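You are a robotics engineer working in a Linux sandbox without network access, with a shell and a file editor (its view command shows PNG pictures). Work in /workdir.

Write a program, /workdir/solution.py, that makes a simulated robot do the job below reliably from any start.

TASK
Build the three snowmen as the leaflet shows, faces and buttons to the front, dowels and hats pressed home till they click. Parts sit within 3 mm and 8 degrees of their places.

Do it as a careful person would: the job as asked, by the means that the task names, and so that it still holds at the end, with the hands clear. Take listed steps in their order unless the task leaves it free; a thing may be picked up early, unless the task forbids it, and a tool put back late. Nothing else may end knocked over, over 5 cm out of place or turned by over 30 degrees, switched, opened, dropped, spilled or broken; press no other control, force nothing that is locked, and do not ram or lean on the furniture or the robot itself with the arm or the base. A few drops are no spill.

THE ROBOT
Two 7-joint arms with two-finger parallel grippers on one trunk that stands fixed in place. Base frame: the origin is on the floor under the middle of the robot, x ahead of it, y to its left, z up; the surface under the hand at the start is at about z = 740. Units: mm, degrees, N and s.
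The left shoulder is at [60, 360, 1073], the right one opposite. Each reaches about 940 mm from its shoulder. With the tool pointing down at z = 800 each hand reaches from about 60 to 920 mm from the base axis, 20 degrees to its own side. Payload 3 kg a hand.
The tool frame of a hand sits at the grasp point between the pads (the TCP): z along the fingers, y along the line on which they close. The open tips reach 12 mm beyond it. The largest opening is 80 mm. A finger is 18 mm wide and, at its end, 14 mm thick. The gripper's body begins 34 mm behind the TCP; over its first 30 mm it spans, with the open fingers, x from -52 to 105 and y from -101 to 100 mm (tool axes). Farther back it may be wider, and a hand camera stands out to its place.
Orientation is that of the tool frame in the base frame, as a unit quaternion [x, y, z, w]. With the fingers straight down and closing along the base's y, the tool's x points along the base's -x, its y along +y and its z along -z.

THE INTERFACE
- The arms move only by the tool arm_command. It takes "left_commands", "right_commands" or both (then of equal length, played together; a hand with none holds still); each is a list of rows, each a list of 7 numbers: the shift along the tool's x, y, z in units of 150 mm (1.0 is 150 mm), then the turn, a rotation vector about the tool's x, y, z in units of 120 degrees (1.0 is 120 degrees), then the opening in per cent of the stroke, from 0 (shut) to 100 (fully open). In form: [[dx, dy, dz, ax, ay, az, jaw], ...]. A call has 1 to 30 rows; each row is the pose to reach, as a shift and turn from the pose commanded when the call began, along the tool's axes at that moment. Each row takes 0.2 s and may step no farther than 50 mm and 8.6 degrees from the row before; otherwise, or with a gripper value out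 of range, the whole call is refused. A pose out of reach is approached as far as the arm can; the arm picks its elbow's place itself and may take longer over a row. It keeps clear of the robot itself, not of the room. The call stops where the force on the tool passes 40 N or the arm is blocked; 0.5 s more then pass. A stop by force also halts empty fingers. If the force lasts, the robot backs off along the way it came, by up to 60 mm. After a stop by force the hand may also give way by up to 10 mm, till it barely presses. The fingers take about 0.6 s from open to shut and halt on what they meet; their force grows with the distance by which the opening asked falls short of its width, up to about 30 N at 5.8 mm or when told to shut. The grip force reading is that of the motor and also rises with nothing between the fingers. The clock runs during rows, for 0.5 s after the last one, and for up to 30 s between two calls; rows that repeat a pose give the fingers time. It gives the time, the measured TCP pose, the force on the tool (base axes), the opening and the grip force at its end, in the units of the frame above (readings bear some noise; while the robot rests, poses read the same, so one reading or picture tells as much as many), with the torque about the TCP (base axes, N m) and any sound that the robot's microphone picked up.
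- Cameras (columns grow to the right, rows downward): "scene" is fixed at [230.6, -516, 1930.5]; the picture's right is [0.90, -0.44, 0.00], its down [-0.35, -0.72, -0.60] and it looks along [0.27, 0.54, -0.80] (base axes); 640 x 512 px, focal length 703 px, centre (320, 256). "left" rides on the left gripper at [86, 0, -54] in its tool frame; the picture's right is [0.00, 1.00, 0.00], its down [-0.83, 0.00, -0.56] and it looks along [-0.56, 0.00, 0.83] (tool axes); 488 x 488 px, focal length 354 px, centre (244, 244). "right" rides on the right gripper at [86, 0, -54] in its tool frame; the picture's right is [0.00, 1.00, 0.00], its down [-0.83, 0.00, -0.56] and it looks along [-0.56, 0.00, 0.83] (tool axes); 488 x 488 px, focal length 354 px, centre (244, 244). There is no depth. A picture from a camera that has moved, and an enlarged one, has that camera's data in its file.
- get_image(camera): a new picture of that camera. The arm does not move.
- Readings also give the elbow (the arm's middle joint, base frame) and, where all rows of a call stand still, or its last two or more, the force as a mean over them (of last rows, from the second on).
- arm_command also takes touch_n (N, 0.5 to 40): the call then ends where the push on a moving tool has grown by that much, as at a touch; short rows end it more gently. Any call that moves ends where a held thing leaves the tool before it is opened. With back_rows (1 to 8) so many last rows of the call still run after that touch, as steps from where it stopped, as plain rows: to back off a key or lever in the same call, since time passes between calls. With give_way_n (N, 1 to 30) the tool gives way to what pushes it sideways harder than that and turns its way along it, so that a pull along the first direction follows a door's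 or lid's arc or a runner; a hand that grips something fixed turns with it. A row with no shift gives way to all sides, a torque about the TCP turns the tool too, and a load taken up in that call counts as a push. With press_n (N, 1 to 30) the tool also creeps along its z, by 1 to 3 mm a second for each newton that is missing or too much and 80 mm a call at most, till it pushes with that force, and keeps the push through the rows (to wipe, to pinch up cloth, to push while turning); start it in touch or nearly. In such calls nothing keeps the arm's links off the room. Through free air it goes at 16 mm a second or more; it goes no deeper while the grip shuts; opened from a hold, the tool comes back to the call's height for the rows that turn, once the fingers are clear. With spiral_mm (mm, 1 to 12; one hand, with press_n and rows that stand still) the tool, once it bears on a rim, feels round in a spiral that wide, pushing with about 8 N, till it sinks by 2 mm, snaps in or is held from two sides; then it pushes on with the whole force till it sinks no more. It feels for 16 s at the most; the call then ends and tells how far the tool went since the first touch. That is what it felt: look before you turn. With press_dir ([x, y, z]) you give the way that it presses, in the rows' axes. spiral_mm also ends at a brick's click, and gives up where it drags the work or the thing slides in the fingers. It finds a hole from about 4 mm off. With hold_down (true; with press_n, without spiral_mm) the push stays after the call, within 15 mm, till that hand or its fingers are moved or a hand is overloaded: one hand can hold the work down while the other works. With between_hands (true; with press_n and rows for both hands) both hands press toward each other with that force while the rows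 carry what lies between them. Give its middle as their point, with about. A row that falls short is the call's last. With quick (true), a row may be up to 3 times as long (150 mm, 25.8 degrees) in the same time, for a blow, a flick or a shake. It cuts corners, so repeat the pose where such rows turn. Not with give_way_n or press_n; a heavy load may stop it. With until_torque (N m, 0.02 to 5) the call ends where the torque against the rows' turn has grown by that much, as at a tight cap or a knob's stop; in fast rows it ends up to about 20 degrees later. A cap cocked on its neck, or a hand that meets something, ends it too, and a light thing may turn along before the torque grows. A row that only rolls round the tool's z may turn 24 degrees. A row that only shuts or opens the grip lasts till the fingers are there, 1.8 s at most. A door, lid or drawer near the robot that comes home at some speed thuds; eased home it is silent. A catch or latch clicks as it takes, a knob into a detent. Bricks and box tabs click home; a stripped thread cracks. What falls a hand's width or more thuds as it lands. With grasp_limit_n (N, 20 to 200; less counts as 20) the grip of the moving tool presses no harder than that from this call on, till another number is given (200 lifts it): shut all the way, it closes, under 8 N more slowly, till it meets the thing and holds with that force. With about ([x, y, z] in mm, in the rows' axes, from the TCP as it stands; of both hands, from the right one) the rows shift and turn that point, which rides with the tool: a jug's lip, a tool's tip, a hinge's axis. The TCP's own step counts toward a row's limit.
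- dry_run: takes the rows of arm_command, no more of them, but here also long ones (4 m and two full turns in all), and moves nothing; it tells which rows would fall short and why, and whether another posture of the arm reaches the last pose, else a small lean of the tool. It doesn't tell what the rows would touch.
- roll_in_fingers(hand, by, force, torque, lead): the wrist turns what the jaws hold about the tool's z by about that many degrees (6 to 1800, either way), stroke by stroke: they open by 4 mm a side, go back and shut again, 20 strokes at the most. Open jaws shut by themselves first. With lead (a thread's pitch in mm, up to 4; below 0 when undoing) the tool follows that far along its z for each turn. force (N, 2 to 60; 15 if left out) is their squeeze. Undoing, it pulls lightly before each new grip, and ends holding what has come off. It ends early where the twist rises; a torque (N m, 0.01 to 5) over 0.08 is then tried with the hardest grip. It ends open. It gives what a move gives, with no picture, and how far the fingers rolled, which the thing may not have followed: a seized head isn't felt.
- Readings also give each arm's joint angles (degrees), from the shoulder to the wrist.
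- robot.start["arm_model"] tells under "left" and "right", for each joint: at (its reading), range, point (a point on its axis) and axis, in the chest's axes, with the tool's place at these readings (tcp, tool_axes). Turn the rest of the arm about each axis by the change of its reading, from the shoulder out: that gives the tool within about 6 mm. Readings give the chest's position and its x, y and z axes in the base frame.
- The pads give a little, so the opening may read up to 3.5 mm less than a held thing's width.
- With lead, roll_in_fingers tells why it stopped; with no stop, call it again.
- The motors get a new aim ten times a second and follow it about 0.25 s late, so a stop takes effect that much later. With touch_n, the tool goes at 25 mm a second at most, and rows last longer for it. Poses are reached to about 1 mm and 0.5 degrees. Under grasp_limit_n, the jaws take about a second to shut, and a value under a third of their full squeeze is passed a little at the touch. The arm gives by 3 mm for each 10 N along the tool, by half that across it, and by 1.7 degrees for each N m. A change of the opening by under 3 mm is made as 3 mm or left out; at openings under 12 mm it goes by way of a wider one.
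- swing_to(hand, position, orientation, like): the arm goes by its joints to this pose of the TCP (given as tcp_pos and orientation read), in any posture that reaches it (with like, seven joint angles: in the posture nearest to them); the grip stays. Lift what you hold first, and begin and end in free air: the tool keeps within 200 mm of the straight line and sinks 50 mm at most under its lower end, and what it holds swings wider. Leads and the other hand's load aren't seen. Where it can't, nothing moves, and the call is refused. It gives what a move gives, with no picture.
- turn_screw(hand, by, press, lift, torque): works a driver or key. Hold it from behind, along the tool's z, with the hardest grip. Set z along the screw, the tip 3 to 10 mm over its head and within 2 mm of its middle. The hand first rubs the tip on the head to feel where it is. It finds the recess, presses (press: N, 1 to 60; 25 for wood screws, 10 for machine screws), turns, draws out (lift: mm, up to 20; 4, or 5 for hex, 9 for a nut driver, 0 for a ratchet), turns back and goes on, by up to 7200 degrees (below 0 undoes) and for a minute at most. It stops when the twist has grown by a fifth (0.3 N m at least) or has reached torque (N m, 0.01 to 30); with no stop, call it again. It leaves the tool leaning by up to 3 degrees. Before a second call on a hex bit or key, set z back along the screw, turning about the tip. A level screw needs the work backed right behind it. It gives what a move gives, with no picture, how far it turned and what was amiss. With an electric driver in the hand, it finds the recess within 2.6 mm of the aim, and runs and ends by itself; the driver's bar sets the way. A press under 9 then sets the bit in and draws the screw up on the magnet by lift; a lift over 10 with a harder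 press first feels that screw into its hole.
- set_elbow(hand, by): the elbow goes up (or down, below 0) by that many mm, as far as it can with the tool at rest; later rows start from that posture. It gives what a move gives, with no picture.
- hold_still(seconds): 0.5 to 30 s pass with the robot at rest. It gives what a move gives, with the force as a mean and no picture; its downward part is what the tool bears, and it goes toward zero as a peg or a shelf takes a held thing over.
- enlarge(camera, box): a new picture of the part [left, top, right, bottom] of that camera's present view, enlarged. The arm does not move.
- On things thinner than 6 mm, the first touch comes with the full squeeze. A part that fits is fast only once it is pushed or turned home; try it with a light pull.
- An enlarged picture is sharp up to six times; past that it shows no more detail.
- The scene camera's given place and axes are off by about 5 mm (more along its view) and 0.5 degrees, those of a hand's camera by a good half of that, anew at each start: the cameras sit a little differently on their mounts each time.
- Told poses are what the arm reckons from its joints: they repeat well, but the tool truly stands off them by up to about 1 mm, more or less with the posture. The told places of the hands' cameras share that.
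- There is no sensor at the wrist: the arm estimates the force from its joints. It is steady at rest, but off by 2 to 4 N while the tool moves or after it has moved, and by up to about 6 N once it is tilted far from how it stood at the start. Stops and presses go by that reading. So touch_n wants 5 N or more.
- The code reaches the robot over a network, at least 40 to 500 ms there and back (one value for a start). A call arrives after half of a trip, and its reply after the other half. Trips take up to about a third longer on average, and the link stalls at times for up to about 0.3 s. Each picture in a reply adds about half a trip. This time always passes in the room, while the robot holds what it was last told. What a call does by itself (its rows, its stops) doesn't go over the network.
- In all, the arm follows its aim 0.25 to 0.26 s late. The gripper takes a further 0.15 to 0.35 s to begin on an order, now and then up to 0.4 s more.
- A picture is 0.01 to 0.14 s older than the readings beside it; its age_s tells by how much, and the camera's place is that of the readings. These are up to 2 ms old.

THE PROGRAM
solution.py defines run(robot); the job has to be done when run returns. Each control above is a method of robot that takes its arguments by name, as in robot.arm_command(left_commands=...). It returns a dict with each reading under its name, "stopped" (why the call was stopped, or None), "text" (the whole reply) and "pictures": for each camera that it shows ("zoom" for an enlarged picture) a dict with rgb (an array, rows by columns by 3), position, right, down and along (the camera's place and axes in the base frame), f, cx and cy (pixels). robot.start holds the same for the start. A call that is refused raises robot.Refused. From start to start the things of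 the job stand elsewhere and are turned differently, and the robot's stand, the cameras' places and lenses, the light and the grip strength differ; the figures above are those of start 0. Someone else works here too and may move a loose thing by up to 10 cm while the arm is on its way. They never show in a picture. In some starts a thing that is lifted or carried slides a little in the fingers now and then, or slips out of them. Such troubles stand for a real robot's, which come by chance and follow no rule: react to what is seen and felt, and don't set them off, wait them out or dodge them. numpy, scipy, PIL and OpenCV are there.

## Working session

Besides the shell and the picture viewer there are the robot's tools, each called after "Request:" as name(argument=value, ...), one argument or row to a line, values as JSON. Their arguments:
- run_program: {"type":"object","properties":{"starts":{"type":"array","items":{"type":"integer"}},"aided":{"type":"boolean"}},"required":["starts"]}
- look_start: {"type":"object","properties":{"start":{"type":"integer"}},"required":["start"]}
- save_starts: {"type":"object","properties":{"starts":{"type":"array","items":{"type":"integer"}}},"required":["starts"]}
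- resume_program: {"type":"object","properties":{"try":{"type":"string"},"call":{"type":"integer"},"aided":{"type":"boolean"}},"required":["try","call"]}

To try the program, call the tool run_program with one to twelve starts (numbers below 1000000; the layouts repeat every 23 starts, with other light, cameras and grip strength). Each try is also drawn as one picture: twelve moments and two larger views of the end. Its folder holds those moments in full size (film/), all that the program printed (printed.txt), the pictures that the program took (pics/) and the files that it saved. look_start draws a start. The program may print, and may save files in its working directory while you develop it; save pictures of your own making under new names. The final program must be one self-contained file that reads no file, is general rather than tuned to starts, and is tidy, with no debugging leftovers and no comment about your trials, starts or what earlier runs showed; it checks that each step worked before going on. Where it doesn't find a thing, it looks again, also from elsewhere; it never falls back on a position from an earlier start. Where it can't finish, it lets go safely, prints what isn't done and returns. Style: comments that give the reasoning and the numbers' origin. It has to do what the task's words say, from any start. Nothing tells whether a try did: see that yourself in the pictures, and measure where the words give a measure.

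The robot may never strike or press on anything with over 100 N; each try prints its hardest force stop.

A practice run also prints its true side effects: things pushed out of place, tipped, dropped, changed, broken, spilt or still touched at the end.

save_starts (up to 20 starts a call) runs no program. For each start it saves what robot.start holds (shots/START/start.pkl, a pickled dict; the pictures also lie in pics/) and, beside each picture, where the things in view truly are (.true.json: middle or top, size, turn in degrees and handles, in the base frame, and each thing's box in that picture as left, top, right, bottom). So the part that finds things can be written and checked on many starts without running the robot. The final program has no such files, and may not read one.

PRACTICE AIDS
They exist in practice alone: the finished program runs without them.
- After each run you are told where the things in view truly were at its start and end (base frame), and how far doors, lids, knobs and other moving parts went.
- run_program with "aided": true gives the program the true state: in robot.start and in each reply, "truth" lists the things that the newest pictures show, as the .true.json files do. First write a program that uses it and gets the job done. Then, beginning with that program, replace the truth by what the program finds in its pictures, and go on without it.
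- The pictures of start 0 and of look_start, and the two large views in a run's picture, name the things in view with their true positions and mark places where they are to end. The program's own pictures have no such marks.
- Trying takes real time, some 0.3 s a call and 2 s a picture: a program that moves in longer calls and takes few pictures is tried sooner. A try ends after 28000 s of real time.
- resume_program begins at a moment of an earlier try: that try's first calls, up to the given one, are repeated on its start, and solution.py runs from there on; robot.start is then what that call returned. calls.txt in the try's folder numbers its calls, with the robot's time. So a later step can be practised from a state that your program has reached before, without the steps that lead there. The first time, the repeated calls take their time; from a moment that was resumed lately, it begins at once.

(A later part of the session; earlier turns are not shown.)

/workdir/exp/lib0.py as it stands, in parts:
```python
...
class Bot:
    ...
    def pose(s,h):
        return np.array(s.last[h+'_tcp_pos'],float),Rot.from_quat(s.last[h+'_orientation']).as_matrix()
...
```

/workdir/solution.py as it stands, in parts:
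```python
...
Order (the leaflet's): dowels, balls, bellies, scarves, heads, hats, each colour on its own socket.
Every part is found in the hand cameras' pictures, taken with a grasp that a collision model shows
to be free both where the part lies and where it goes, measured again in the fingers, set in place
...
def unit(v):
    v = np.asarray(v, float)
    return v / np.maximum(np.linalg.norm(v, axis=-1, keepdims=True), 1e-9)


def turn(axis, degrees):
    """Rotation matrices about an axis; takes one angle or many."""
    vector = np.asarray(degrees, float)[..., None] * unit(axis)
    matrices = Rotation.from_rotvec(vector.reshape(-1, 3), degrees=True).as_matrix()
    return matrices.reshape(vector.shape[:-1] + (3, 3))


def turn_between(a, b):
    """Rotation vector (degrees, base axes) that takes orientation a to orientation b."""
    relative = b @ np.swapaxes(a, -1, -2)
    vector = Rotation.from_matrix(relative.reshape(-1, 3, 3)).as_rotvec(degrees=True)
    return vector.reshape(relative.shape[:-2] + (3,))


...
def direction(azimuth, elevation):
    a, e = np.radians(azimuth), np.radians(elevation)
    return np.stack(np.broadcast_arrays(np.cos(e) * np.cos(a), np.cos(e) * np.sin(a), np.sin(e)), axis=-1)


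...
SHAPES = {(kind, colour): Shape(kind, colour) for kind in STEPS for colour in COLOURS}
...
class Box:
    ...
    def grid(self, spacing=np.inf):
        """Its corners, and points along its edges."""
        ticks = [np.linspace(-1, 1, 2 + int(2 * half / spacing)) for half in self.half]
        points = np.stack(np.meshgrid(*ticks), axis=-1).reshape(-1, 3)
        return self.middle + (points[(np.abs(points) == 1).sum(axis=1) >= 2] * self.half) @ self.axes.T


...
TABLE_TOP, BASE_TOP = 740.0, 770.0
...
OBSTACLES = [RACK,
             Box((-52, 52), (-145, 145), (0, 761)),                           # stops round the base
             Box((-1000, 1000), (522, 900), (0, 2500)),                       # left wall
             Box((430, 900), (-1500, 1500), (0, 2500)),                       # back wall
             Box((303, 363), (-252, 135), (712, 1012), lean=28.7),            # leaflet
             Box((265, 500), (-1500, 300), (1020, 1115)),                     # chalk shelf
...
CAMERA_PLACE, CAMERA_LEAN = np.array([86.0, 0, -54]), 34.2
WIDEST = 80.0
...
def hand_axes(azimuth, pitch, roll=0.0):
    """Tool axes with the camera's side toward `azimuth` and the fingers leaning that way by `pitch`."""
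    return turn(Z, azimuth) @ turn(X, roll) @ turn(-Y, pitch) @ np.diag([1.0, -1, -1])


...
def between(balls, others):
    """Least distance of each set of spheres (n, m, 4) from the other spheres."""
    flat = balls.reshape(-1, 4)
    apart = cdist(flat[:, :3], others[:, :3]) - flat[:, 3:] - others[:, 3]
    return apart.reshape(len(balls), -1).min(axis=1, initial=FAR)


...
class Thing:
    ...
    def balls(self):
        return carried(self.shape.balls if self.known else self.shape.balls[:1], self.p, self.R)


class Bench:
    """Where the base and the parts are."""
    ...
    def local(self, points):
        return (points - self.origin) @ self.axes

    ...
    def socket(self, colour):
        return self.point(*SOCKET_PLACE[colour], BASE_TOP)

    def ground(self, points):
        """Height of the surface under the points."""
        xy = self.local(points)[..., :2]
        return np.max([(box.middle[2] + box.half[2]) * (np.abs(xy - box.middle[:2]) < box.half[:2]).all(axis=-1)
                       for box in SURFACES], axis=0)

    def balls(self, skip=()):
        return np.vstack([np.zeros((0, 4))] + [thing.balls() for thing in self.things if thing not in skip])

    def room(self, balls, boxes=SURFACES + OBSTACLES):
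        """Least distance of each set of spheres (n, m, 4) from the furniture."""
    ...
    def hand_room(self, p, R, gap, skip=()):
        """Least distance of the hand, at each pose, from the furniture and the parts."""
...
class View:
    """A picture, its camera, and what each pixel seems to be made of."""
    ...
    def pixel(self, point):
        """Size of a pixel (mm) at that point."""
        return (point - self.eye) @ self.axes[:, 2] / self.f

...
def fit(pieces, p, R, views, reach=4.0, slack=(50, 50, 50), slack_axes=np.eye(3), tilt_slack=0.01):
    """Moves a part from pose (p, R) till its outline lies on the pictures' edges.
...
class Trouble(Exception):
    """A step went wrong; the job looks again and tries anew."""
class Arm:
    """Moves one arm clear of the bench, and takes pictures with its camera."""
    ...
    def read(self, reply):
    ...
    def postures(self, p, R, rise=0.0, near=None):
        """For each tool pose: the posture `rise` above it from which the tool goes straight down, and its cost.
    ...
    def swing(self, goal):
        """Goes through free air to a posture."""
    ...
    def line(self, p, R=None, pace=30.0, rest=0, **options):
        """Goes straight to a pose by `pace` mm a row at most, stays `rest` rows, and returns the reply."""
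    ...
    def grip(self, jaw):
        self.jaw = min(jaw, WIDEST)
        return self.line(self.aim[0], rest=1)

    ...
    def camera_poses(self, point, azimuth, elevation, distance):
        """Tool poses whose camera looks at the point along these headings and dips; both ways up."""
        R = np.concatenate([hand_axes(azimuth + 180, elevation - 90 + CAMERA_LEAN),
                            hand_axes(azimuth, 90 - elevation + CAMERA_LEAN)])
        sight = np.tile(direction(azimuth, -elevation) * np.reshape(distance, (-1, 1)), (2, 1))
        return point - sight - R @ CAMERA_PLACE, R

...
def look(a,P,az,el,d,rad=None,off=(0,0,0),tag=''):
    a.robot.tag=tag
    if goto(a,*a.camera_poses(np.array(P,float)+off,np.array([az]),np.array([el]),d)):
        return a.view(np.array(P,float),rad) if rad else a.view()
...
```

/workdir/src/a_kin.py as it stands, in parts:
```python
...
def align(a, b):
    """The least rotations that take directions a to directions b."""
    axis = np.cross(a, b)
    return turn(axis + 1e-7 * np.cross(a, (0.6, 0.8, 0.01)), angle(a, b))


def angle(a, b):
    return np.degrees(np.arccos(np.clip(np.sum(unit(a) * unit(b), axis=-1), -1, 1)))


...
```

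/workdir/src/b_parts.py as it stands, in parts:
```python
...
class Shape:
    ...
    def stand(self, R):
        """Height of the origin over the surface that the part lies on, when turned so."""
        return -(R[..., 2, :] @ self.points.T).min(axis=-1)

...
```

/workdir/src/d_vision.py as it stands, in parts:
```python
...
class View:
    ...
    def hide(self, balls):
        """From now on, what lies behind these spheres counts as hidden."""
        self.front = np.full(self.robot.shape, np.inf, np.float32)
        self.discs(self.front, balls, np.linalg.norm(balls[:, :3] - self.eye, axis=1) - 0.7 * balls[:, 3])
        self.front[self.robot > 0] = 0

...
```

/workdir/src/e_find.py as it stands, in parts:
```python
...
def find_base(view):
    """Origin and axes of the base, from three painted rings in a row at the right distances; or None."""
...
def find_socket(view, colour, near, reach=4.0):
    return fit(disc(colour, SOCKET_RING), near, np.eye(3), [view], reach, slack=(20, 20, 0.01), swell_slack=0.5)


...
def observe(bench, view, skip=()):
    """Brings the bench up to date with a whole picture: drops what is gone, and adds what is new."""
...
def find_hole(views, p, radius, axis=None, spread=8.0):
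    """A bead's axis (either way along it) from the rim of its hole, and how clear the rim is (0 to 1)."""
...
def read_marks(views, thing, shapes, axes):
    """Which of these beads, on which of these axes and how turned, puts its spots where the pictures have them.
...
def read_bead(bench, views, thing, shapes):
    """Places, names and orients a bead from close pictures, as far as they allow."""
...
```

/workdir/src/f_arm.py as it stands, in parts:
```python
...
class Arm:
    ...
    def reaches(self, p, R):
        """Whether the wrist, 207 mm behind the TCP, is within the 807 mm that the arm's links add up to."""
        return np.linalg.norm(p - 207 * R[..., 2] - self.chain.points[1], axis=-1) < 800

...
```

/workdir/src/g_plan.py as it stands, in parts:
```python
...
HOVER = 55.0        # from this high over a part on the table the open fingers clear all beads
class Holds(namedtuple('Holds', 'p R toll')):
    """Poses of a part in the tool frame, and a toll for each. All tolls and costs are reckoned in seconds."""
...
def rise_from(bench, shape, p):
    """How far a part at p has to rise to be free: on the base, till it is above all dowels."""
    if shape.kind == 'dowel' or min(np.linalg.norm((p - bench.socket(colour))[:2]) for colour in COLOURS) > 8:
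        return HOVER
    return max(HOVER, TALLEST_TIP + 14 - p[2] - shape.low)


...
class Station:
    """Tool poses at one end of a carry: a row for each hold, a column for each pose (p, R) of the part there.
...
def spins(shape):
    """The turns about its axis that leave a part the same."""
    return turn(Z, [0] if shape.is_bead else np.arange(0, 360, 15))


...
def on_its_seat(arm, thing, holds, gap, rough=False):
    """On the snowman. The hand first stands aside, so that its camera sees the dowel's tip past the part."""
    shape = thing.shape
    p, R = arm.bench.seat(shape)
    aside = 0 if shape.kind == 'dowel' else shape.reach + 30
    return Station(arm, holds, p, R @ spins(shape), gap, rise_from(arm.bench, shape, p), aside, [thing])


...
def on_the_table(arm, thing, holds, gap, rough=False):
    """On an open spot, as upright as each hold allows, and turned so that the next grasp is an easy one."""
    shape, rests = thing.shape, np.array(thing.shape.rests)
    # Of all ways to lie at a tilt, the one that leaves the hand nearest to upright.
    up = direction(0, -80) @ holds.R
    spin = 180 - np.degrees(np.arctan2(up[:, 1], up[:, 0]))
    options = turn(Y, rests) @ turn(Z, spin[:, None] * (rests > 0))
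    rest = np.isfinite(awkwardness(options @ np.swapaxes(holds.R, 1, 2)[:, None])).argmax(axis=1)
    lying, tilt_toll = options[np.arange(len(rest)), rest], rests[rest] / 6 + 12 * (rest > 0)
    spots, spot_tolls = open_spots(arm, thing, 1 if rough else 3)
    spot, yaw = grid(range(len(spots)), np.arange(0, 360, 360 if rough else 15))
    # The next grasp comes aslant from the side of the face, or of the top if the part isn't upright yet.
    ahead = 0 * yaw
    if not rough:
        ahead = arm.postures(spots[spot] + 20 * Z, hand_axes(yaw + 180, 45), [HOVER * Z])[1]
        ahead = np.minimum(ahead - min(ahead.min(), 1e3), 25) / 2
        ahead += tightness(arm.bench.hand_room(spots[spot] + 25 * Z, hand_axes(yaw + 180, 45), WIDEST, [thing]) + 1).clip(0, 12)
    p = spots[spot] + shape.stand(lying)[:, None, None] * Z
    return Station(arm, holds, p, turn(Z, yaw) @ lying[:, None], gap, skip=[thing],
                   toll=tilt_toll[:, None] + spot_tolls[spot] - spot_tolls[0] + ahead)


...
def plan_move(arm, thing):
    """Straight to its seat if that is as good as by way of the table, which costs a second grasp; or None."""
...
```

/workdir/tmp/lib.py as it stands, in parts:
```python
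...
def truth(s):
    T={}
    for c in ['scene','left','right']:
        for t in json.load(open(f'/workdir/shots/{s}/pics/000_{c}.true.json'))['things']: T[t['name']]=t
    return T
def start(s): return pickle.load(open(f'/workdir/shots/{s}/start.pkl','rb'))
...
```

```bash
cd /workdir && python3 - <<'E'
def sub(path,a,b):
    s=open(path).read(); assert s.count(a)==1,(path,a); open(path,'w').write(s.replace(a,b))
sub('src/g_plan.py',"""    lying, tilt_toll = options[np.arange(len(rest)), rest], rests[rest] / 6 + 12 * (rest > 0)
""","""    # One more grasp rights a part by some 90 degrees at best.
    lying, tilt_toll = options[np.arange(len(rest)), rest], 14 * np.ceil(rests[rest] / 92) + rests[rest] / 10
""")
sub('src/g_plan.py',"""    return Station(arm, holds, p, R @ spins(shape), gap, rise_from(arm.bench, shape, p), aside, [thing])
""","""    low_camera = np.maximum(0, -holds.R[:, :1, 2]) * 10       # it would judge distances badly
    return Station(arm, holds, p, R @ spins(shape), gap, rise_from(arm.bench, shape, p), aside, [thing], low_camera)
""")
E
cat > src/h_job.py <<'E'


# ---------------------------------------------------------------- the job

# Places (from the base) over which pictures are taken: first the usual ones, then the rest of the table.
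SURVEY = {'left': [(-70, 330), (170, 340), (90, 60)], 'right': [(70, -290)]}
SEARCH = [(-240, 380), (-240, 100), (-240, -170), (-200, -420), (0, 440), (290, 220), (40, -120), (230, -370)]
PARK = {'left': (400, 480, 1050), 'right': (480, -300, 1050)}     # before each shoulder, out of the other arm's way
ALL_ROUND = np.arange(0, 360, 15)


class Job:
    def __init__(self, robot):
        self.robot, self.bench = robot, Bench()
        self.arms = left, right = Arm(robot, 'left', self.bench), Arm(robot, 'right', self.bench)
        left.other, right.other = right, left
        self.focus = np.zeros(3)        # where the part in question was last known to be

    # ---- arms

    def park(self, arm):
        place = np.array([PARK[arm.side]], float)
        if np.linalg.norm(arm.p - place) > 10:
            (q,), (cost,) = arm.postures(place, hand_axes([180], [0]))
            if np.isinf(cost):
                raise Trouble(f'the {arm.side} arm cannot park')
            arm.swing(q)

    def arms_for(self, point):
        """The arms, the better one for that place first. Both reach the base and what lies just right of it."""
        return self.arms if self.bench.local(point)[1] > -140 else self.arms[::-1]

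    def face(self, point, azimuths, elevations, distances, arms=None, size=10.0, skip=(), toll=None):
        """Brings a camera to look at the point from one of these sides, with a free view of `size` mm round it."""
        bench = self.bench
        for arm in arms or self.arms_for(point):
            self.park(arm.other)
            p, R = arm.camera_poses(point, *grid(azimuths, elevations, distances))
            sight = p + R @ CAMERA_PLACE - point
            runs = np.arange(size + 8, 150, 12)
            cone = np.concatenate([point + unit(sight)[:, None] * runs[:, None],
                                   np.broadcast_to(size * (1 - runs / 220)[:, None], (len(p), len(runs), 1))], axis=2)
            hidden = -np.minimum(bench.room(cone, OBSTACLES), between(cone, bench.balls(skip)))
            cost = np.maximum(hidden, 0) / 2 + (toll(unit(sight)) if toll else 0)
            cost[~arm.reaches(p, R) | (bench.hand_room(p, R, WIDEST) < 14)] = np.inf
            best = np.argsort(cost)[:min(100, np.isfinite(cost).sum())]
            q, seconds = arm.postures(p[best], R[best])
            if np.isfinite(seconds).any():
                arm.swing(q[(cost[best] + seconds).argmin()])
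                return arm
        raise Trouble('no place for the camera')

    # ---- getting to know the bench

    def locate_base(self):
        """The rings in a start picture; where the arms hide them, both hands step to the right till they show."""
        pictures = self.robot.start['pictures']
        for _ in range(3):
            for view in [arm.seen(pictures[arm.side]) for arm in self.arms] + [View(pictures['scene'])]:
                found = find_base(view)
                if found:
                    self.bench.origin, self.bench.axes = found
                    return
            for arm in self.arms[::-1]:
                arm.line(arm.p - 130 * Y)
            pictures = {name: self.robot.get_image(camera=name)['pictures'][name] for name in pictures}
        raise Trouble('the base is not to be seen')

    def calibrate(self, arm):
        """Pictures of the rings from above, from both sides and from near by show how the camera is mounted."""
        views, spread = [], np.array([-20, 0, 20])
        for azimuth, elevation, distance in (0, 82, 380), (90, 60, 270), (0, 56, 200), (-90, 60, 270), (0, 40, 300), (0, 75, 230):
            middle = self.bench.point(0, 0, BASE_TOP)
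            try:
                self.face(middle, azimuth + spread, elevation + spread / 4, [distance], [arm],
                          toll=lambda sight: angle(-sight, direction(azimuth, -elevation)) / 8)
            except Trouble:
                continue
            views.append(arm.view(middle, 115 if views else 170))
            if len(views) == 1:
                self.bench.origin, self.bench.axes = find_base(views[0]) or (self.bench.origin, self.bench.axes)
            result = len(views) >= 4 and calibrate(views, self.bench)
            if result:
                arm.mount, self.bench.origin, self.bench.axes = result
                return
        raise Trouble(f'the {arm.side} camera does not see the rings well enough')

    def survey(self, spot, distance=370):
        point = self.bench.point(*spot, TABLE_TOP + 10)
        arm = self.face(point, ALL_ROUND[::2], (66, 76, 86), [distance], toll=lambda sight: 12 * (1 - sight[:, 2]))
        observe(self.bench, arm.view())

    # ---- finding a part

    def candidates(self, shape, tolerance):
        """The part itself, or else the unnamed beads of about its size, the likeliest first."""
        things = [thing for thing in self.bench.things if thing.named and thing.shape is shape]
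        if things or not shape.is_bead:
            return things
        things = [thing for thing in self.bench.things
                  if not thing.named and abs(thing.shape.radius - shape.radius) <= tolerance]
        return sorted(things, key=lambda thing: (thing.examined, thing.moves, abs(thing.shape.radius - shape.radius)))

    def find(self, shape):
        """The part, seen from near by; or a bead that may be it, but has to be moved before it can be read."""
        spots = [spot for side in SURVEY.values() for spot in side] + SEARCH
        spots.sort(key=lambda spot: np.linalg.norm(self.bench.local(self.focus)[:2] - spot))
        spots = [tuple(self.bench.local(self.focus)[:2])] + spots
        for looks in range(45):
            things = self.candidates(shape, 2.1 if looks < 4 or spots else 20)
            if things and things[0].examined:
                self.focus = things[0].p
                return things[0]
            try:
                if things:
                    self.examine(things[0])
                elif spots:
                    self.survey(spots.pop(0), 320)
                else:
                    break
            except Trouble as trouble:
                print(f'While looking for the {shape.name}: {trouble}')
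        raise Trouble('not found')

    def examine(self, thing):
        thing.examined, self.focus = True, thing.p
        if thing.shape.is_bead:
            self.examine_bead(thing)
        elif thing.pixel > 0.7:
            # It is looked for anew, as a far picture may have mistaken it.
            arm = self.face(thing.p, ALL_ROUND, (45, 58), (170, 210), size=thing.shape.points[:, 0].max(), skip=[thing])
            self.bench.things.remove(thing)
            observe(self.bench, arm.view())
            for seen in self.bench.things:
                seen.examined |= seen.shape is thing.shape and np.linalg.norm(seen.p - thing.p) < 30

    def examine_bead(self, thing):
        """Walks the camera round a bead till its hole and its spots have shown what it is and how it lies."""
        bench, views = self.bench, []
        thing.oriented = False

        def toll(sight):
            if not views:
                return 0 if thing.hint is None else angle(sight, thing.hint + 0.4 * Z) / 8
            return -np.min([angle(sight, view.eye - thing.p) for view in views], axis=0).clip(0, 85) / 5

        while len(views) < 5 and not thing.oriented:
            arm = self.face(thing.p, ALL_ROUND, (30, 42, 60), (165, 220), size=thing.shape.radius, skip=[thing],
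                            toll=lambda sight: toll(sight) + 4 * sight[:, 2])
            views.append(arm.view(thing.p, thing.shape.radius + 18))
            views[-1].hide(bench.balls([thing]))
            unnamed = [shape for shape in BEAD_SHAPES
                       if not any(other.named and other.shape is shape for other in bench.things)]
            if read_bead(bench, views, thing, unnamed) < 0.4:
                bench.things.remove(thing)
                observe(bench, arm.view())
                return
            thing.pixel = views[0].pixel(thing.p)
            thing.hint = None

    # ---- carrying a part

    def still_held(self, arm):
        """Shut fingers close on nothing once the part has left them."""
        if arm.held and arm.width < 3:
            self.focus = arm.p
            self.bench.things.remove(arm.held)
            arm.held = None
            arm.grip(WIDEST)
        return arm.held is not None

    def grasp(self, arm, thing, plan):
        bench, R, rise = self.bench, plan.pick.R, plan.pick.rise * Z
        arm.swing(plan.pick.posture)
        observe(bench, arm.view())
        if thing not in bench.things:
            raise Trouble('it is no longer where it was')
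        p = thing.p - R @ plan.hold.p
        if bench.hand_room(p[None], R[None], plan.gap)[0] < -0.8:
            raise Trouble('something is in the way of the fingers')
        arm.line(p + rise, R, jaw=plan.gap)
        arm.line(p, R, touch_n=8)
        landed = np.linalg.norm(arm.p - p) < 3
        if landed:
            arm.grip(0)
        # The pads give, so the opening reads up to 3.5 mm less than the part's width.
        if not landed or not -5 < arm.width - plan.width < 3:
            thing.examined, thing.pixel = False, np.inf
            arm.grip(plan.gap)
            arm.line(p + rise, R, jaw=WIDEST)
            raise Trouble('the fingers did not close on it' if landed else 'the hand met something')
        # The fingers have drawn it to their middle.
        offset = (thing.p - arm.p) @ arm.R
        offset[1] = plan.hold.p[1]
        arm.held, arm.hold = thing, (offset, arm.R.T @ thing.R if thing.shape.is_bead else plan.hold.R)
        thing.built = False
        if arm.line(p + rise, R)['stopped'] or arm.width < 3:
            raise Trouble('it did not come up with the hand')

    def approach(self, arm, destination, gap):
        """Carries the part to over its destination, by the hold it really has."""
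        choice = destination(arm, arm.held, Holds(arm.hold[0][None], arm.hold[1][None], 0), gap).best()
        if np.isinf(choice.cost):
            raise Trouble('it cannot be put there as it is held')
        arm.swing(choice.posture)
        if arm.width < 3:
            raise Trouble('it has slipped out')
        return choice

    def gauge_hold(self, arm, view, play=4.0):
        """Measures how the part sits in the fingers, where it may have slid or turned."""
        thing = arm.held
        shape = thing.shape
        view.hide(self.bench.balls([thing]))

        def fitted(shift, tilt):
            return fit(shape.pieces, thing.p + arm.R @ shift, turn(arm.R[:, 1], tilt) @ thing.R, [view], 4.0,
                       (play, min(play, 1.2), play), arm.R, tilt_slack=0.01 if shape.is_bead else 4)

        best = fitted(np.zeros(3), 0)
        if best.support < 0.6 and play > 1:
            others = product([(x, 0, z) for x in (-7, 0, 7) for z in (-7, 0, 7)], [0] if shape.is_bead else (-12, -6, 0, 6, 12))
            best = max([best] + [fitted(*other) for other in others], key=lambda result: result.support)
        if best.support < 0.3:
            raise Trouble('it is not to be seen in the fingers')
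        R = best.R
        if shape.is_bead:
            axis, clear = find_hole([view], best.p, shape.radius, R[:, 2], 16)
            # The grasp itself is truer than this measure, unless the bead has turned by some degrees.
            if clear > 0.5 and angle(axis, R[:, 2]) > 3:
                R = align(R[:, 2], axis) @ R
        thing.p, thing.R = best.p, R
        arm.hold = (thing.p - arm.p) @ arm.R, arm.R.T @ R

    def move_part(self, arm, p, R, **options):
        """Moves the hand straight so that the part it holds comes to that pose."""
        tool = R @ arm.hold[1].T
        return arm.line(p - tool @ arm.hold[0], tool, **options)

    def release(self, arm, gap, rise):
        thing, arm.held = arm.held, None
        arm.grip(gap)
        arm.line(arm.aim[0] + rise * Z, jaw=WIDEST)
        return thing

    def set_down(self, arm, gap):
        thing = arm.held
        choice = self.approach(arm, on_the_table, gap)
        p, R = thing.p - choice.rise * Z, thing.R
        try:
            self.gauge_hold(arm, arm.view())
        except Trouble:
            pass                        # the touch finds the table all the same
        p[2] = self.bench.ground(p) + thing.shape.stand(R)
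        self.move_part(arm, p - 0.7 * Z, R, touch_n=7)
        thing.p, self.focus = np.append(thing.p[:2], p[2]), p
        self.release(arm, gap, choice.rise)
        thing.hint = thing.R[:, 0] if thing.oriented else None
        thing.examined, thing.pixel, thing.moves = False, np.inf, thing.moves + 1

    # ---- building

    def sight_guide(self, arm):
        """Measures the part in the fingers and what it goes onto in one picture, so that the camera's errors cancel.

        Returns the mouth of the socket or the tip of the dowel, and the direction of the way in.
        """
        bench, thing = self.bench, arm.held
        colour = thing.shape.colour
        view = arm.view()
        self.gauge_hold(arm, view)
        if thing.shape.kind == 'dowel':
            R = align(thing.R[:, 2], Z) @ thing.R
            self.move_part(arm, bench.socket(colour) + (10 - thing.shape.low) * Z, R)
            view = arm.view(bench.socket(colour) + 5 * Z, 24)
            self.gauge_hold(arm, view, play=0.3)
            view.hide(bench.balls())
            ring = find_socket(view, colour, bench.socket(colour))
            if ring.support < 0.4:
                raise Trouble('its socket is not to be seen')
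            return ring.p, Z
        dowel = next(other for other in bench.things if other.built and other.shape is SHAPES['dowel', colour])
        view.hide(bench.balls([dowel]))
        tip = dowel.shape.pieces[1:]
        result = fit(tip, dowel.p, dowel.R, [view], 4.0, (0.4, 0.4, 0.5), tilt_slack=2, pivot=dowel.shape.low)
        if result.support < 0.35:
            raise Trouble('its dowel is not to be seen')
        dowel.p, dowel.R = result.p, result.R
        return dowel.p + dowel.shape.high * dowel.R[:, 2], dowel.R[:, 2]

    def mount(self, arm, gap):
        """Puts the held part in its place. Returns whether it was heard to click."""
        thing = arm.held
        shape, (seat, front) = thing.shape, self.bench.seat(thing.shape)
        for _ in range(3):
            choice = self.approach(arm, on_its_seat, gap)
            mouth, axis = self.sight_guide(arm)
            R = align(Z, axis) @ front if shape.is_bead else align(thing.R[:, 2], axis) @ thing.R

            def at(height):
                return mouth + axis * (height - mouth[2]) / axis[2]

            entry = mouth[2] - shape.low
            self.move_part(arm, at(max(thing.p[2], entry + 5)), R)
            self.move_part(arm, at(entry + 5), R)
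            pressed = shape.kind in ('dowel', 'hat')
            reply = self.move_part(arm, at(seat[2] - 1), R, pace=2 if pressed else 4, touch_n=8)
            if arm.width < 3 or thing.p[2] < entry - 2.5:
                break
            # It stands on the rim: up again, and a new look.
            self.move_part(arm, at(seat[2] + choice.rise), R)
        else:
            raise Trouble('it does not go in')
        clicked = 'snap' in reply['text']
        if not clicked and (pressed or thing.p[2] > seat[2] + 2.5):
            clicked = 'snap' in self.move_part(arm, at(seat[2] - 5 * pressed), R, pace=1.5, touch_n=24)['text']
        self.release(arm, gap, choice.rise)
        thing.p, thing.R, self.focus = at(seat[2]), R, seat
        return clicked

    def check(self, arm, thing, clicked):
        """Looks from the front whether the part sits at its height and, if it is a bead, looks ahead."""
        bench, shape = self.bench, thing.shape
        seat, front = bench.seat(shape)
        stack = [other for other in bench.things if other.built and other.shape.colour == shape.colour]
        size = shape.points[:, 0].max()
        arm = self.face(thing.p, (-20, 0, 20), (15, 25, 35), (170, 220, 280), [arm, arm.other], size, stack + [thing],
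                        toll=lambda sight: angle(sight, front[:, 0] + 0.3 * Z) / 8)
        view = arm.view(thing.p, size + 20)
        view.hide(bench.balls(stack + [thing]))
        result = max((fit(shape.pieces[-2 + (shape.kind == 'dowel'):], thing.p + up * Z, thing.R, [view], 4.0, (1, 1, 8))
                      for up in (0, 7)), key=lambda result: result.support)
        high, error = result.p[2] - seat[2], 0.0
        if result.support < 0.3 and not clicked:
            bench.things.remove(thing)
            raise Trouble('it is not on its snowman')
        if not clicked:
            thing.p = result.p
        if shape.is_bead:
            score, _, R = read_marks([view], thing, [shape], (Z, -Z))[0]
            thing.R, thing.examined = R, score > 0.3
            error = np.linalg.norm(turn_between(R, front)) if thing.examined else 180
        # Half of what the task allows, to leave room for the error of this measure.
        if not clicked and (high > 2.5 or shape.kind in ('dowel', 'hat') and high > 1.5) or error > 4.5:
            raise Trouble(f'it sits {high:.1f} mm high and {error:.0f} degrees turned')
        thing.built = True

    def advance(self, shape):
        """One grasp: the part goes to its seat, or to the table to be taken better. Returns whether it is built in."""
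        thing = self.find(shape)
        for arm in self.arms_for(thing.p):
            self.park(arm.other)
            plan = plan_move(arm, thing)
            if plan:
                break
        else:
            thing.examined, thing.pixel, thing.moves = False, np.inf, thing.moves + 1
            raise Trouble('no grasp is free')
        self.grasp(arm, thing, plan)
        if plan.destination is on_the_table:
            self.set_down(arm, plan.gap)
            return False
        self.check(arm, thing, self.mount(arm, plan.gap))
        return True

    def empty_hands(self):
        """After a trouble: notes what has slipped out, and sets down what is still held."""
        for arm in self.arms:
            for _ in range(3):
                if arm.held:
                    arm.read(self.robot.hold_still(seconds=1))
                try:
                    if self.still_held(arm):
                        self.set_down(arm, arm.width + 12)
                except Trouble as trouble:
                    print(f'While setting down the {arm.held.shape.name}: {trouble}')
            if arm.held:
                arm.line(arm.p - (arm.p[2] - TABLE_TOP) * Z, touch_n=7)
                self.bench.things.remove(self.release(arm, arm.width + 12, HOVER))

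    def build(self, shape):
        for _ in range(12):
            try:
                if self.advance(shape):
                    return True
            except Trouble as trouble:
                print(f'The {shape.name}: {trouble}')
                self.empty_hands()
        return False

    def work(self, to_do):
        self.locate_base()
        for arm in self.arms:
            self.calibrate(arm)
            for spot in SURVEY[arm.side]:
                self.survey(spot)
        for shape in list(to_do):
            # Nothing goes onto a snowman that lacks a lower part.
            if next(other for other in to_do if other.colour == shape.colour) is shape and self.build(shape):
                to_do.remove(shape)
        for arm in self.arms:
            self.park(arm)


def run(robot):
    to_do = list(SHAPES.values())
    try:
        Job(robot).work(to_do)
    except Trouble as trouble:
        print(f'Stopped: {trouble}')
    print('Not done: ' + ', '.join(shape.name for shape in to_do) if to_do else 'All three snowmen are built.')
E
cat > exp/dev.py <<'E'

# ---- development wrapper
import pickle, traceback, time
np.set_printoptions(suppress=True,precision=1,linewidth=200)
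LOG=[]
class Spy:
    def __init__(s,r): s.r=r; s.start=r.start; s.Refused=r.Refused; s.t=0; s.truth={}; s.note(r.start)
    def note(s,r):
        for t in r.get('truth') or []: s.truth[t['name']]=t
    def __getattr__(s,n):
        def f(**k):
            try: r=getattr(s.r,n)(**k)
            except s.Refused as e:
                LOG.append((n,k,str(e))); raise
            s.t=r.get('t',s.t); s.note(r)
            LOG.append((n,k,dict(r,pictures={c:{a:b for a,b in p.items() if a!='rgb'} for c,p in (r.get('pictures') or {}).items()})))
            ex=[l for l in r['text'].split('\n') if l.startswith('heard')]
            if r.get('stopped') or ex: note('   call',len(LOG),n,'stopped:',(r.get('stopped') or '')[:60],ex)
            return r
        return f
DEV=[]
def note(*a):
    s=' '.join(str(x) for x in a); DEV.append(s)
def wrap(cls,name,after=None):
    old=getattr(cls,name)
    def new(self,*a,**k):
        n0=len(LOG)
        try: r=old(self,*a,**k)
        except Trouble as e:
            note(f'[{n0}-{len(LOG)}] t{self.robot.t:.0f}',name,'TROUBLE',e); raise
        note(f'[{n0}-{len(LOG)}] t{self.robot.t:.0f}',name,after(self,r,*a,**k) if after else ''); return r
    setattr(cls,name,new)
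def lean(R): return [int(round(x)) for x in(np.degrees(np.arctan2(R[1,0],R[0,0])),np.degrees(np.arctan2(R[2,0],-R[2,2])),90-angle(R[2],Y))]
def desc(j,t):
    s=f"{t.shape.name}{'' if t.named else '?'}{'' if t.oriented else '~'} {t.p} tilt {angle(t.R[:,2],Z):.1f} yaw {(np.degrees(np.arctan2(t.R[1,0],t.R[0,0]))+270)%360-180:.1f}"
    for n,x in j.robot.truth.items():
        w=n.split()
        if w[0]==t.shape.colour and t.shape.kind in w: s+=f" | T {x['centre']} {x['tilt']} {x['yaw']}"
    return s
wrap(Job,'calibrate',lambda j,r,a:f'{a.mount.round(2).tolist()} {j.bench.origin} {j.bench.axes[1,0]*57.3:.2f} white {a.white}')
wrap(Job,'survey',lambda j,r,*a:'; '.join(f"{t.shape.name}{j.bench.local(t.p).round().astype(int).tolist()}" for t in j.bench.things if not t.built))
wrap(Job,'examine',lambda j,r,t:desc(j,t)+('' if t in j.bench.things else ' removed'))
wrap(Job,'grasp',lambda j,r,a,t,p:f'{t.shape.name} {a.side} {p.destination.__name__} cost {p.cost:.0f} {lean(p.pick.R)} hold {a.hold[0]} w {a.width}/{p.width}')
wrap(Job,'gauge_hold',lambda j,r,a,*x,**k:f'hold {a.hold[0]} axis {a.hold[1][:,2].round(3).tolist()} w {a.width} tool {lean(a.R)}')
wrap(Job,'sight_guide',lambda j,r,a:f'{r[0]} {r[1].round(3).tolist()}')
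wrap(Job,'set_down',lambda j,r,a,g:'')
wrap(Job,'release',lambda j,r,*a:desc(j,r))
wrap(Job,'mount',lambda j,r,a,g:f'clicked {r}')
wrap(Job,'check',lambda j,r,a,t,c:desc(j,t)+f' high {t.p[2]-j.bench.seat(t.shape)[0][2]:.1f}')
wrap(Job,'approach',lambda j,r,*a:f'cost {r.cost:.1f}')
_run=run
def run(robot):
    try: _run(Spy(robot))
    except Exception: print(traceback.format_exc()[-900:])
    finally:
        pickle.dump((dict(robot.start,pictures={c:{a:b for a,b in p.items() if a!='rgb'} for c,p in robot.start['pictures'].items()}),LOG),open('log.pkl','wb')); open('dev.txt','w').write('\n'.join(DEV)+'\n')
E
cat > mk.sh <<'E'
#!/bin/bash
cd /workdir; if [ "$1" = dev ]; then cat src/*.py exp/dev.py $2 > solution.py; else cat src/*.py > solution.py; fi; python3 -m pyflakes solution.py 2>/dev/null; python3 -c "exec(open('solution.py').read())"; wc -l solution.py
E
chmod +x mk.sh; ./mk.sh dev; (python3 tmp/t16.py 0 2 3 4 5 6 7 8 9 10 11 > tmp/p1.txt 2>&1 &) ; timeout 500 python3 tmp/t16.py 12 13 14 15 16 17 18 19 20 21 22 > tmp/p2.txt 2>&1; cat tmp/p1.txt tmp/p2.txt
```

```text
1821 solution.py
0 5 2 1 11 13 s8 8 s8 9 13 7 4 3 8 4 5 2 2 49s
2 5 2 1 12 14 7 9 14 rR6 12 7 4 2 2 3 5 2 2 39s
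3 3 1 1 r11 s9 8 8 8 9 13 7 4 4 2 3 3 3 2 44s
4 5 2 1 10 s9 23 10 19 10 15 8 4 5 4 7 5 2 1 42s
5 6 3 1 10 12 17 8 15 s12 15 7 4 2 2 2 6 2 1 36s
6 7 1 1 10 s10 s6 11 s7 12 12 7 4 7 sss7 3 7 2 1 56s
7 7 1 1 10 19 17 9 8 X 13 7 4 2 6 3 7 2 1 37s
8 3 1 1 11 s10 16 8 14 8 13 7 4 10 3 ss16 3 3 2 46s
9 5 2 1 r10 s9 20 9 s8 s7 15 8 4 6 16 3 5 2 1 44s
10 6 3 1 10 11 9 7 12 8 15 7 4 15 4 5 6 2 1 30s
11 3 1 1 10 15 s7 6 6 ss8 13 7 4 1 3 3 3 3 2 49s
12 5 2 1 10 14 14 11 9 7 15 8 4 sss21 8 3 5 2 1 46s
13 5 2 1 11 16 13 8 10 12 15 8 4 1 Rs16 3 5 2 1 39s
14 6 3 1 10 16 8 11 s8 ss8 15 7 4 2 4 5 6 2 1 47s
15 3 1 1 r11 ss11 15 7 s9 ss9 13 7 4 5 5 4 3 3 2 60s
16 6 3 1 10 13 9 ss8 8 7 15 7 4 7 5 11 6 2 1 42s
17 5 2 1 s9 s9 8 7 20 9 15 8 4 5 4 3 5 2 1 44s
18 5 2 1 10 14 8 13 s9 s10 13 7 4 3 4 5 5 2 2 46s
19 5 2 1 16 16 11 17 14 7 15 8 4 6 5 2 5 2 1 33s
20 5 2 1 9 10 16 9 14 s9 12 7 4 1 4 2 5 2 2 37s
21 3 1 1 12 10 8 - ss14 7 13 7 4 3 2 4 3 3 2 39s
22 6 1 1 11 24 7 s18 X 11 12 7 4 4 2 4 6 2 2 40s
```

Request:
run_program(
  starts=[0],
  aided=true,
)

```text
start 0: the program ran to its end; ended at 1305 s after 803 calls; force stops 9, the hardest at 40 N; side effects: none; picture: runs/010_start0/film.png
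truly, at the start (base frame, mm): red buttoned ball middle [660.0, 556.0, 774.0], turned -52.0 degrees; red buttoned belly middle [511.0, 280.0, 769.0], turned 79.0 degrees; red scarf ring middle [745.0, 176.0, 760.0], turned -90.0 degrees; red cheeked head middle [634.0, 403.0, 765.0], turned 162.0 degrees; green buttoned ball middle [526.0, 444.0, 770.0], turned -106.0 degrees; green buttoned belly middle [762.0, 634.0, 757.0], turned 167.0 degrees; green scarf ring middle [745.0, 106.0, 760.0], turned -90.0 degrees; green cheeked head middle [636.0, 662.0, 754.0], turned -156.0 degrees; blue buttoned ball middle [681.0, 326.0, 767.0], turned -167.0 degrees; blue buttoned belly middle [704.0, 382.0, 764.0], turned -13.0 degrees; blue scarf ring middle [745.0, 246.0, 760.0], turned -90.0 degrees; blue cheeked head middle [551.0, 378.0, 761.0], turned -53.0 degrees; red tipped dowel middle [745.0, -144.0, 830.0], turned -90.0 degrees; red banded hat middle [615.0, -184.0, 762.0], turned -90.0 degrees; green tipped dowel middle [745.0, -204.0, 822.0], turned -90.0 degrees; green banded hat middle [595.0, -34.0, 761.0], turned -90.0 degrees
truly, at the end (base frame, mm): red buttoned ball middle [605.0, 259.0, 802.0], turned -86.0 degrees; red buttoned belly middle [510.0, 282.0, 769.0], turned 79.0 degrees; red scarf ring middle [745.0, 176.0, 760.0], turned -90.0 degrees; red cheeked head middle [634.0, 403.0, 765.0], turned 162.0 degrees; green buttoned ball middle [526.0, 444.0, 770.0], turned -106.0 degrees; green buttoned belly middle [443.0, 574.0, 757.0], turned -177.0 degrees; green scarf ring middle [745.0, 106.0, 760.0], turned -90.0 degrees; green cheeked head middle [636.0, 662.0, 754.0], turned -156.0 degrees; blue buttoned ball middle [681.0, 326.0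, 767.0], turned -167.0 degrees; blue buttoned belly middle [704.0, 382.0, 764.0], turned -13.0 degrees; blue scarf ring middle [745.0, 246.0, 760.0], turned -90.0 degrees; blue cheeked head middle [551.0, 378.0, 761.0], turned -53.0 degrees; red tipped dowel middle [606.0, 260.0, 840.0], turned -80.0 degrees; red banded hat middle [615.0, -184.0, 762.0], turned -90.0 degrees; green tipped dowel middle [434.0, 147.0, 744.0], turned 165.0 degrees; green banded hat middle [595.0, -34.0, 761.0], turned -90.0 degrees
truly, parts that move: stock room door turns from 0 (shut) to 100 (open) degrees: 92 at the start, 92 to 92 on the way, 92 at the end
The red dowel: it sits 4.0 mm high and 0 degrees turned
The green dowel: its socket is not to be seen
While setting down the green dowel: it cannot be put there as it is held
While setting down the green dowel: it cannot be put there as it is held
While setting down the green dowel: it cannot be put there as it is held
The blue dowel: its socket is not to be seen
While setting down the blue dowel: it cannot be put there as it is held
While setting down the blue dowel: it cannot be put there as it is held
While setting down the blue dowel: it cannot be put there as it is held
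The blue dowel: the fingers did not close on it
The red ball: it sits 9.1 mm high and 1 degrees turned
The red ball: it sits 8.4 mm high and 2 degrees turned
The red ball: it did not come up with the hand
While setting down the red ball: stopped (left hand): the held thing left the tool; the commanded pose is now the measured one
The red ball: not found
The red ball: not found
The red ball: not found
The red ball: not found
The red ball: not found
The red ball: not found
The red ball: not found
The red ball: not found
Not done: green dowel, blue dowel, red ball, green ball, blue ball, red belly, green belly, blue belly, red scarf, green scarf, blue scarf, red head, green head, blue head, red hat, green hat, blue hat
```

```bash
cd /workdir; head -75 runs/010_start0/dev.txt | cut -c1-260
```

```text
[5-14] t16 calibrate [-1.12, 1.77, -7.8, -0.17, 0.15, 0.09] [600.7 175.6   0. ] -0.17 white [173. 171. 163.]
[14-16] t19 survey red ball[57, 382, 775]; green ball[-76, 270, 771]; red belly[-91, 107, 770]; blue ball[159, 460, 758]; red head[30, 224, 766]; blue head[-47, 207, 761]; blue belly[101, 209, 764]
[16-18] t21 survey red ball[59, 382, 775]; green ball[-76, 270, 771]; red belly[-91, 107, 770]; blue ball[160, 460, 758]; red head[31, 224, 766]; blue head[-47, 207, 761]; blue belly[103, 208, 764]; blue ball[80, 153, 767]; blue belly[36, 483, 755]
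[18-20] t23 survey red ball[59, 382, 775]; green ball[-75, 269, 771]; red belly[-89, 105, 770]; blue ball[160, 460, 758]; red head[31, 223, 766]; blue head[-46, 206, 761]; blue belly[103, 207, 764]; blue ball[80, 151, 767]; blue belly[36, 483, 755]; red scarf[
[20-29] t38 calibrate [1.86, 0.24, 2.09, 0.2, 0.07, 0.02] [600.1 174.9   0. ] -0.28 white [180. 192. 191.]
[29-31] t41 survey red ball[58, 383, 775]; green ball[-75, 269, 771]; red belly[-89, 105, 770]; blue ball[160, 461, 758]; red head[31, 224, 766]; blue head[-46, 207, 761]; blue belly[103, 208, 764]; blue ball[81, 152, 767]; blue belly[36, 484, 755]; red scarf[
[31-31] t41 examine red dowel [ 744.9 -144.2  892. ] tilt 0.4 yaw 90.0 | T [745.0, -144.0, 830.0] 0 -90.0
[31-37] t53 grasp red dowel right on_its_seat cost 3 [99, 24, 0] hold [-0.3  0.   3. ] w 7.4/8.0
[37-39] t58 approach cost 1.7
[40-40] t58 gauge_hold hold [-1.2 -0.6  3.7] axis [0.411, -0.004, -0.912] w 7.4 tool [120, 24, 0]
[42-42] t59 gauge_hold hold [-1.2 -0.6  3.7] axis [0.414, -0.001, -0.91] w 7.4 tool [120, 24, 0]
[39-42] t59 sight_guide [599.8 261.2 770. ] [0.0, 0.0, 1.0]
[46-48] t69 release red dowel [600.6 261.3 897.2] tilt 0.2 yaw 29.7 | T [601.0, 261.0, 837.0] 0 -69.0
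[37-48] t69 mount clicked False
[48-50] t71 check TROUBLE it sits 4.0 mm high and 0 degrees turned
[51-57] t86 grasp red dowel left on_its_seat cost 2 [171, 0, 0] hold [-0.4  0.   2.9] w 7.4/8.0
[57-58] t87 approach cost 0.2
[59-59] t87 gauge_hold hold [-2.8 -0.6  4.3] axis [0.004, -0.022, -1.0] w 7.4 tool [165, 0, 0]
[61-61] t88 gauge_hold hold [-2.8 -0.6  4.3] axis [-0.004, -0.021, -1.0] w 7.4 tool [165, 0, -1]
[58-61] t88 sight_guide [605.7 259.7 770. ] [0.0, 0.0, 1.0]
   call 64 arm_command stopped: stopped in row 8 (left hand): the force on the tool changed  []
   call 65 arm_command stopped:  ['heard: snap']
[65-67] t100 release red dowel [607.5 259.2 899.9] tilt 0.4 yaw 74.8 | T [602.0, 259.0, 840.0] 2 -79.0
[57-67] t100 mount clicked True
[67-69] t102 check red dowel [605.7 259.7 894. ] tilt 0.0 yaw 74.8 | T [602.0, 259.0, 840.0] 2 -79.0 high 0.0
[69-69] t102 examine green dowel [ 744.8 -204.   874. ] tilt 0.1 yaw 90.0 | T [745.0, -204.0, 822.0] 0 -90.0
[70-76] t116 grasp green dowel right on_its_seat cost 3 [153, 0, 0] hold [0.1 0.  3. ] w 7.4/8.0
[76-78] t120 approach cost 0.9
[79-79] t120 gauge_hold hold [-3.  -0.6  4.4] axis [-0.027, -0.006, -1.0] w 7.4 tool [-150, 0, 0]
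[81-81] t121 gauge_hold hold [-3.  -0.6  4.4] axis [-0.032, -0.003, -0.999] w 7.4 tool [-150, -1, 0]
[78-81] t121 sight_guide TROUBLE its socket is not to be seen
[76-81] t121 mount TROUBLE its socket is not to be seen
[82-82] t123 approach TROUBLE it cannot be put there as it is held
[82-82] t123 set_down TROUBLE it cannot be put there as it is held
[83-83] t125 approach TROUBLE it cannot be put there as it is held
[83-83] t125 set_down TROUBLE it cannot be put there as it is held
[84-84] t127 approach TROUBLE it cannot be put there as it is held
[84-84] t127 set_down TROUBLE it cannot be put there as it is held
   call 85 arm_command stopped: stopped in row 1 (right hand): the force on the tool changed []
[85-87] t132 release green dowel [601.  170.  896.5] tilt 0.5 yaw 119.5 | T [463.0, 223.0, 750.0] 96 109.0
[87-90] t136 survey red ball[58, 383, 775]; green ball[-75, 269, 771]; red belly[-89, 105, 770]; blue ball[160, 461, 758]; red head[31, 223, 766]; blue head[-46, 207, 761]; blue belly[103, 208, 764]; blue ball[80, 152, 767]; blue belly[36, 484, 755]; red scarf
[90-93] t139 survey red ball[58, 383, 775]; green ball[-75, 269, 771]; red belly[-89, 105, 770]; blue ball[160, 461, 758]; red head[31, 223, 766]; blue head[-46, 207, 761]; blue belly[103, 208, 764]; blue ball[80, 152, 767]; blue belly[36, 484, 755]; red scarf
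[93-95] t142 survey red ball[58, 383, 775]; green ball[-75, 269, 771]; red belly[-89, 105, 770]; blue ball[160, 461, 758]; red head[31, 223, 766]; blue head[-46, 207, 761]; blue belly[103, 208, 764]; blue ball[80, 152, 767]; blue belly[36, 484, 755]; red scarf
[95-98] t148 survey red ball[58, 383, 775]; green ball[-75, 269, 771]; red belly[-89, 105, 770]; blue ball[160, 461, 758]; red head[31, 223, 766]; blue head[-46, 207, 761]; blue belly[103, 208, 764]; blue ball[80, 152, 767]; blue belly[36, 484, 755]; blue scar
[98-101] t154 survey red ball[58, 383, 775]; green ball[-75, 269, 771]; red belly[-89, 105, 770]; blue ball[160, 461, 758]; red head[31, 223, 766]; blue head[-46, 207, 761]; blue belly[103, 208, 764]; blue ball[80, 152, 767]; blue belly[36, 484, 755]; blue sca
[101-103] t157 survey red ball[58, 383, 775]; green ball[-75, 269, 771]; red belly[-89, 105, 770]; blue ball[160, 461, 758]; red head[31, 223, 766]; blue head[-46, 207, 761]; blue belly[103, 208, 764]; blue ball[80, 152, 767]; blue belly[36, 484, 755]; blue sc
[103-106] t162 survey red ball[58, 383, 775]; green ball[-75, 269, 771]; red belly[-88, 105, 770]; blue ball[160, 461, 758]; red head[31, 223, 766]; blue head[-46, 207, 761]; blue belly[103, 208, 764]; blue ball[81, 152, 767]; blue belly[36, 484, 755]; blue do
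[106-108] t165 survey red ball[58, 383, 775]; green ball[-75, 269, 771]; red belly[-88, 105, 770]; blue ball[160, 461, 758]; red head[31, 223, 766]; blue head[-46, 207, 761]; blue belly[103, 208, 764]; blue ball[81, 152, 767]; blue belly[36, 484, 755]; blue do
[108-110] t168 examine green dowel [416.6 193.4 744. ] tilt 90.7 yaw 32.3 | T [463.0, 223.0, 750.0] 96 109.0 removed
[110-117] t181 grasp green dowel left on_the_table cost 70 [33, 1, 0] hold [-5.2  0.   8.8] w 7.0/8.0
[117-118] t184 approach cost 42.9
[119-119] t184 gauge_hold hold [-3.8 -0.8  8.2] axis [-0.997, -0.005, 0.072] w 7.0 tool [45, 0, 0]
   call 120 arm_command stopped: stopped in row 2 (left hand): the force on the tool passed i []
[120-122] t190 release green dowel [420.5 137.1 744. ] tilt 90.3 yaw 108.1 | T [458.0, 174.0, 750.0] 95 123.0
[117-122] t190 set_down 
[122-124] t192 examine green dowel [420.5 137.1 744. ] tilt 90.3 yaw 108.1 | T [458.0, 174.0, 750.0] 95 123.0 removed
[124-130] t202 grasp green dowel left on_the_table cost 66 [46, 0, 0] hold [-5.3  0.   8.7] w 6.7/8.0
[130-131] t204 approach cost 43.4
[132-132] t204 gauge_hold hold [-5.1 -0.7  6.6] axis [-0.998, -0.0, 0.063] w 6.7 tool [45, 0, 0]
   call 133 arm_command stopped: stopped in row 2 (left hand): the force on the tool passed i []
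[133-135] t210 release green dowel [419.9 116.6 744. ] tilt 90.2 yaw 114.8 | T [458.0, 154.0, 750.0] 95 129.0
[130-135] t210 set_down 
[135-137] t213 examine green dowel [419.9 116.6 744. ] tilt 90.2 yaw 114.8 | T [458.0, 154.0, 750.0] 95 129.0 removed
[137-143] t224 grasp green dowel left on_the_table cost 65 [46, 0, 0] hold [-4.7  0.   8.7] w 6.7/8.0
[143-144] t225 approach cost 43.2
[145-145] t225 gauge_hold hold [-4.3 -0.6  7.3] axis [-0.998, 0.001, 0.062] w 6.7 tool [45, 0, 0]
   call 146 arm_command stopped: stopped in row 2 (left hand): the force on the tool changed  []
[146-148] t232 release green dowel [419.5  94.8 744. ] tilt 90.3 yaw 132.5 | T [459.0, 133.0, 750.0] 95 132.0
[143-148] t232 set_down 
[148-150] t233 examine green dowel [419.5  94.8 744. ] tilt 90.3 yaw 132.5 | T [459.0, 133.0, 750.0] 95 132.0 removed
[150-156] t244 grasp green dowel left on_the_table cost 70 [45, 8, 0] hold [-4.7  0.   8.9] w 6.7/8.0
[156-157] t246 approach cost 41.7
[158-158] t246 gauge_hold hold [-5.1 -0.7  9. ] axis [-1.0, -0.002, -0.004] w 6.7 tool [75, 0, 0]
[159-161] t252 release green dowel [419.4  94.9 744. ] tilt 89.9 yaw -37.3 | T [435.0, 148.0, 744.0] 90 164.0
[156-161] t252 set_down 
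```

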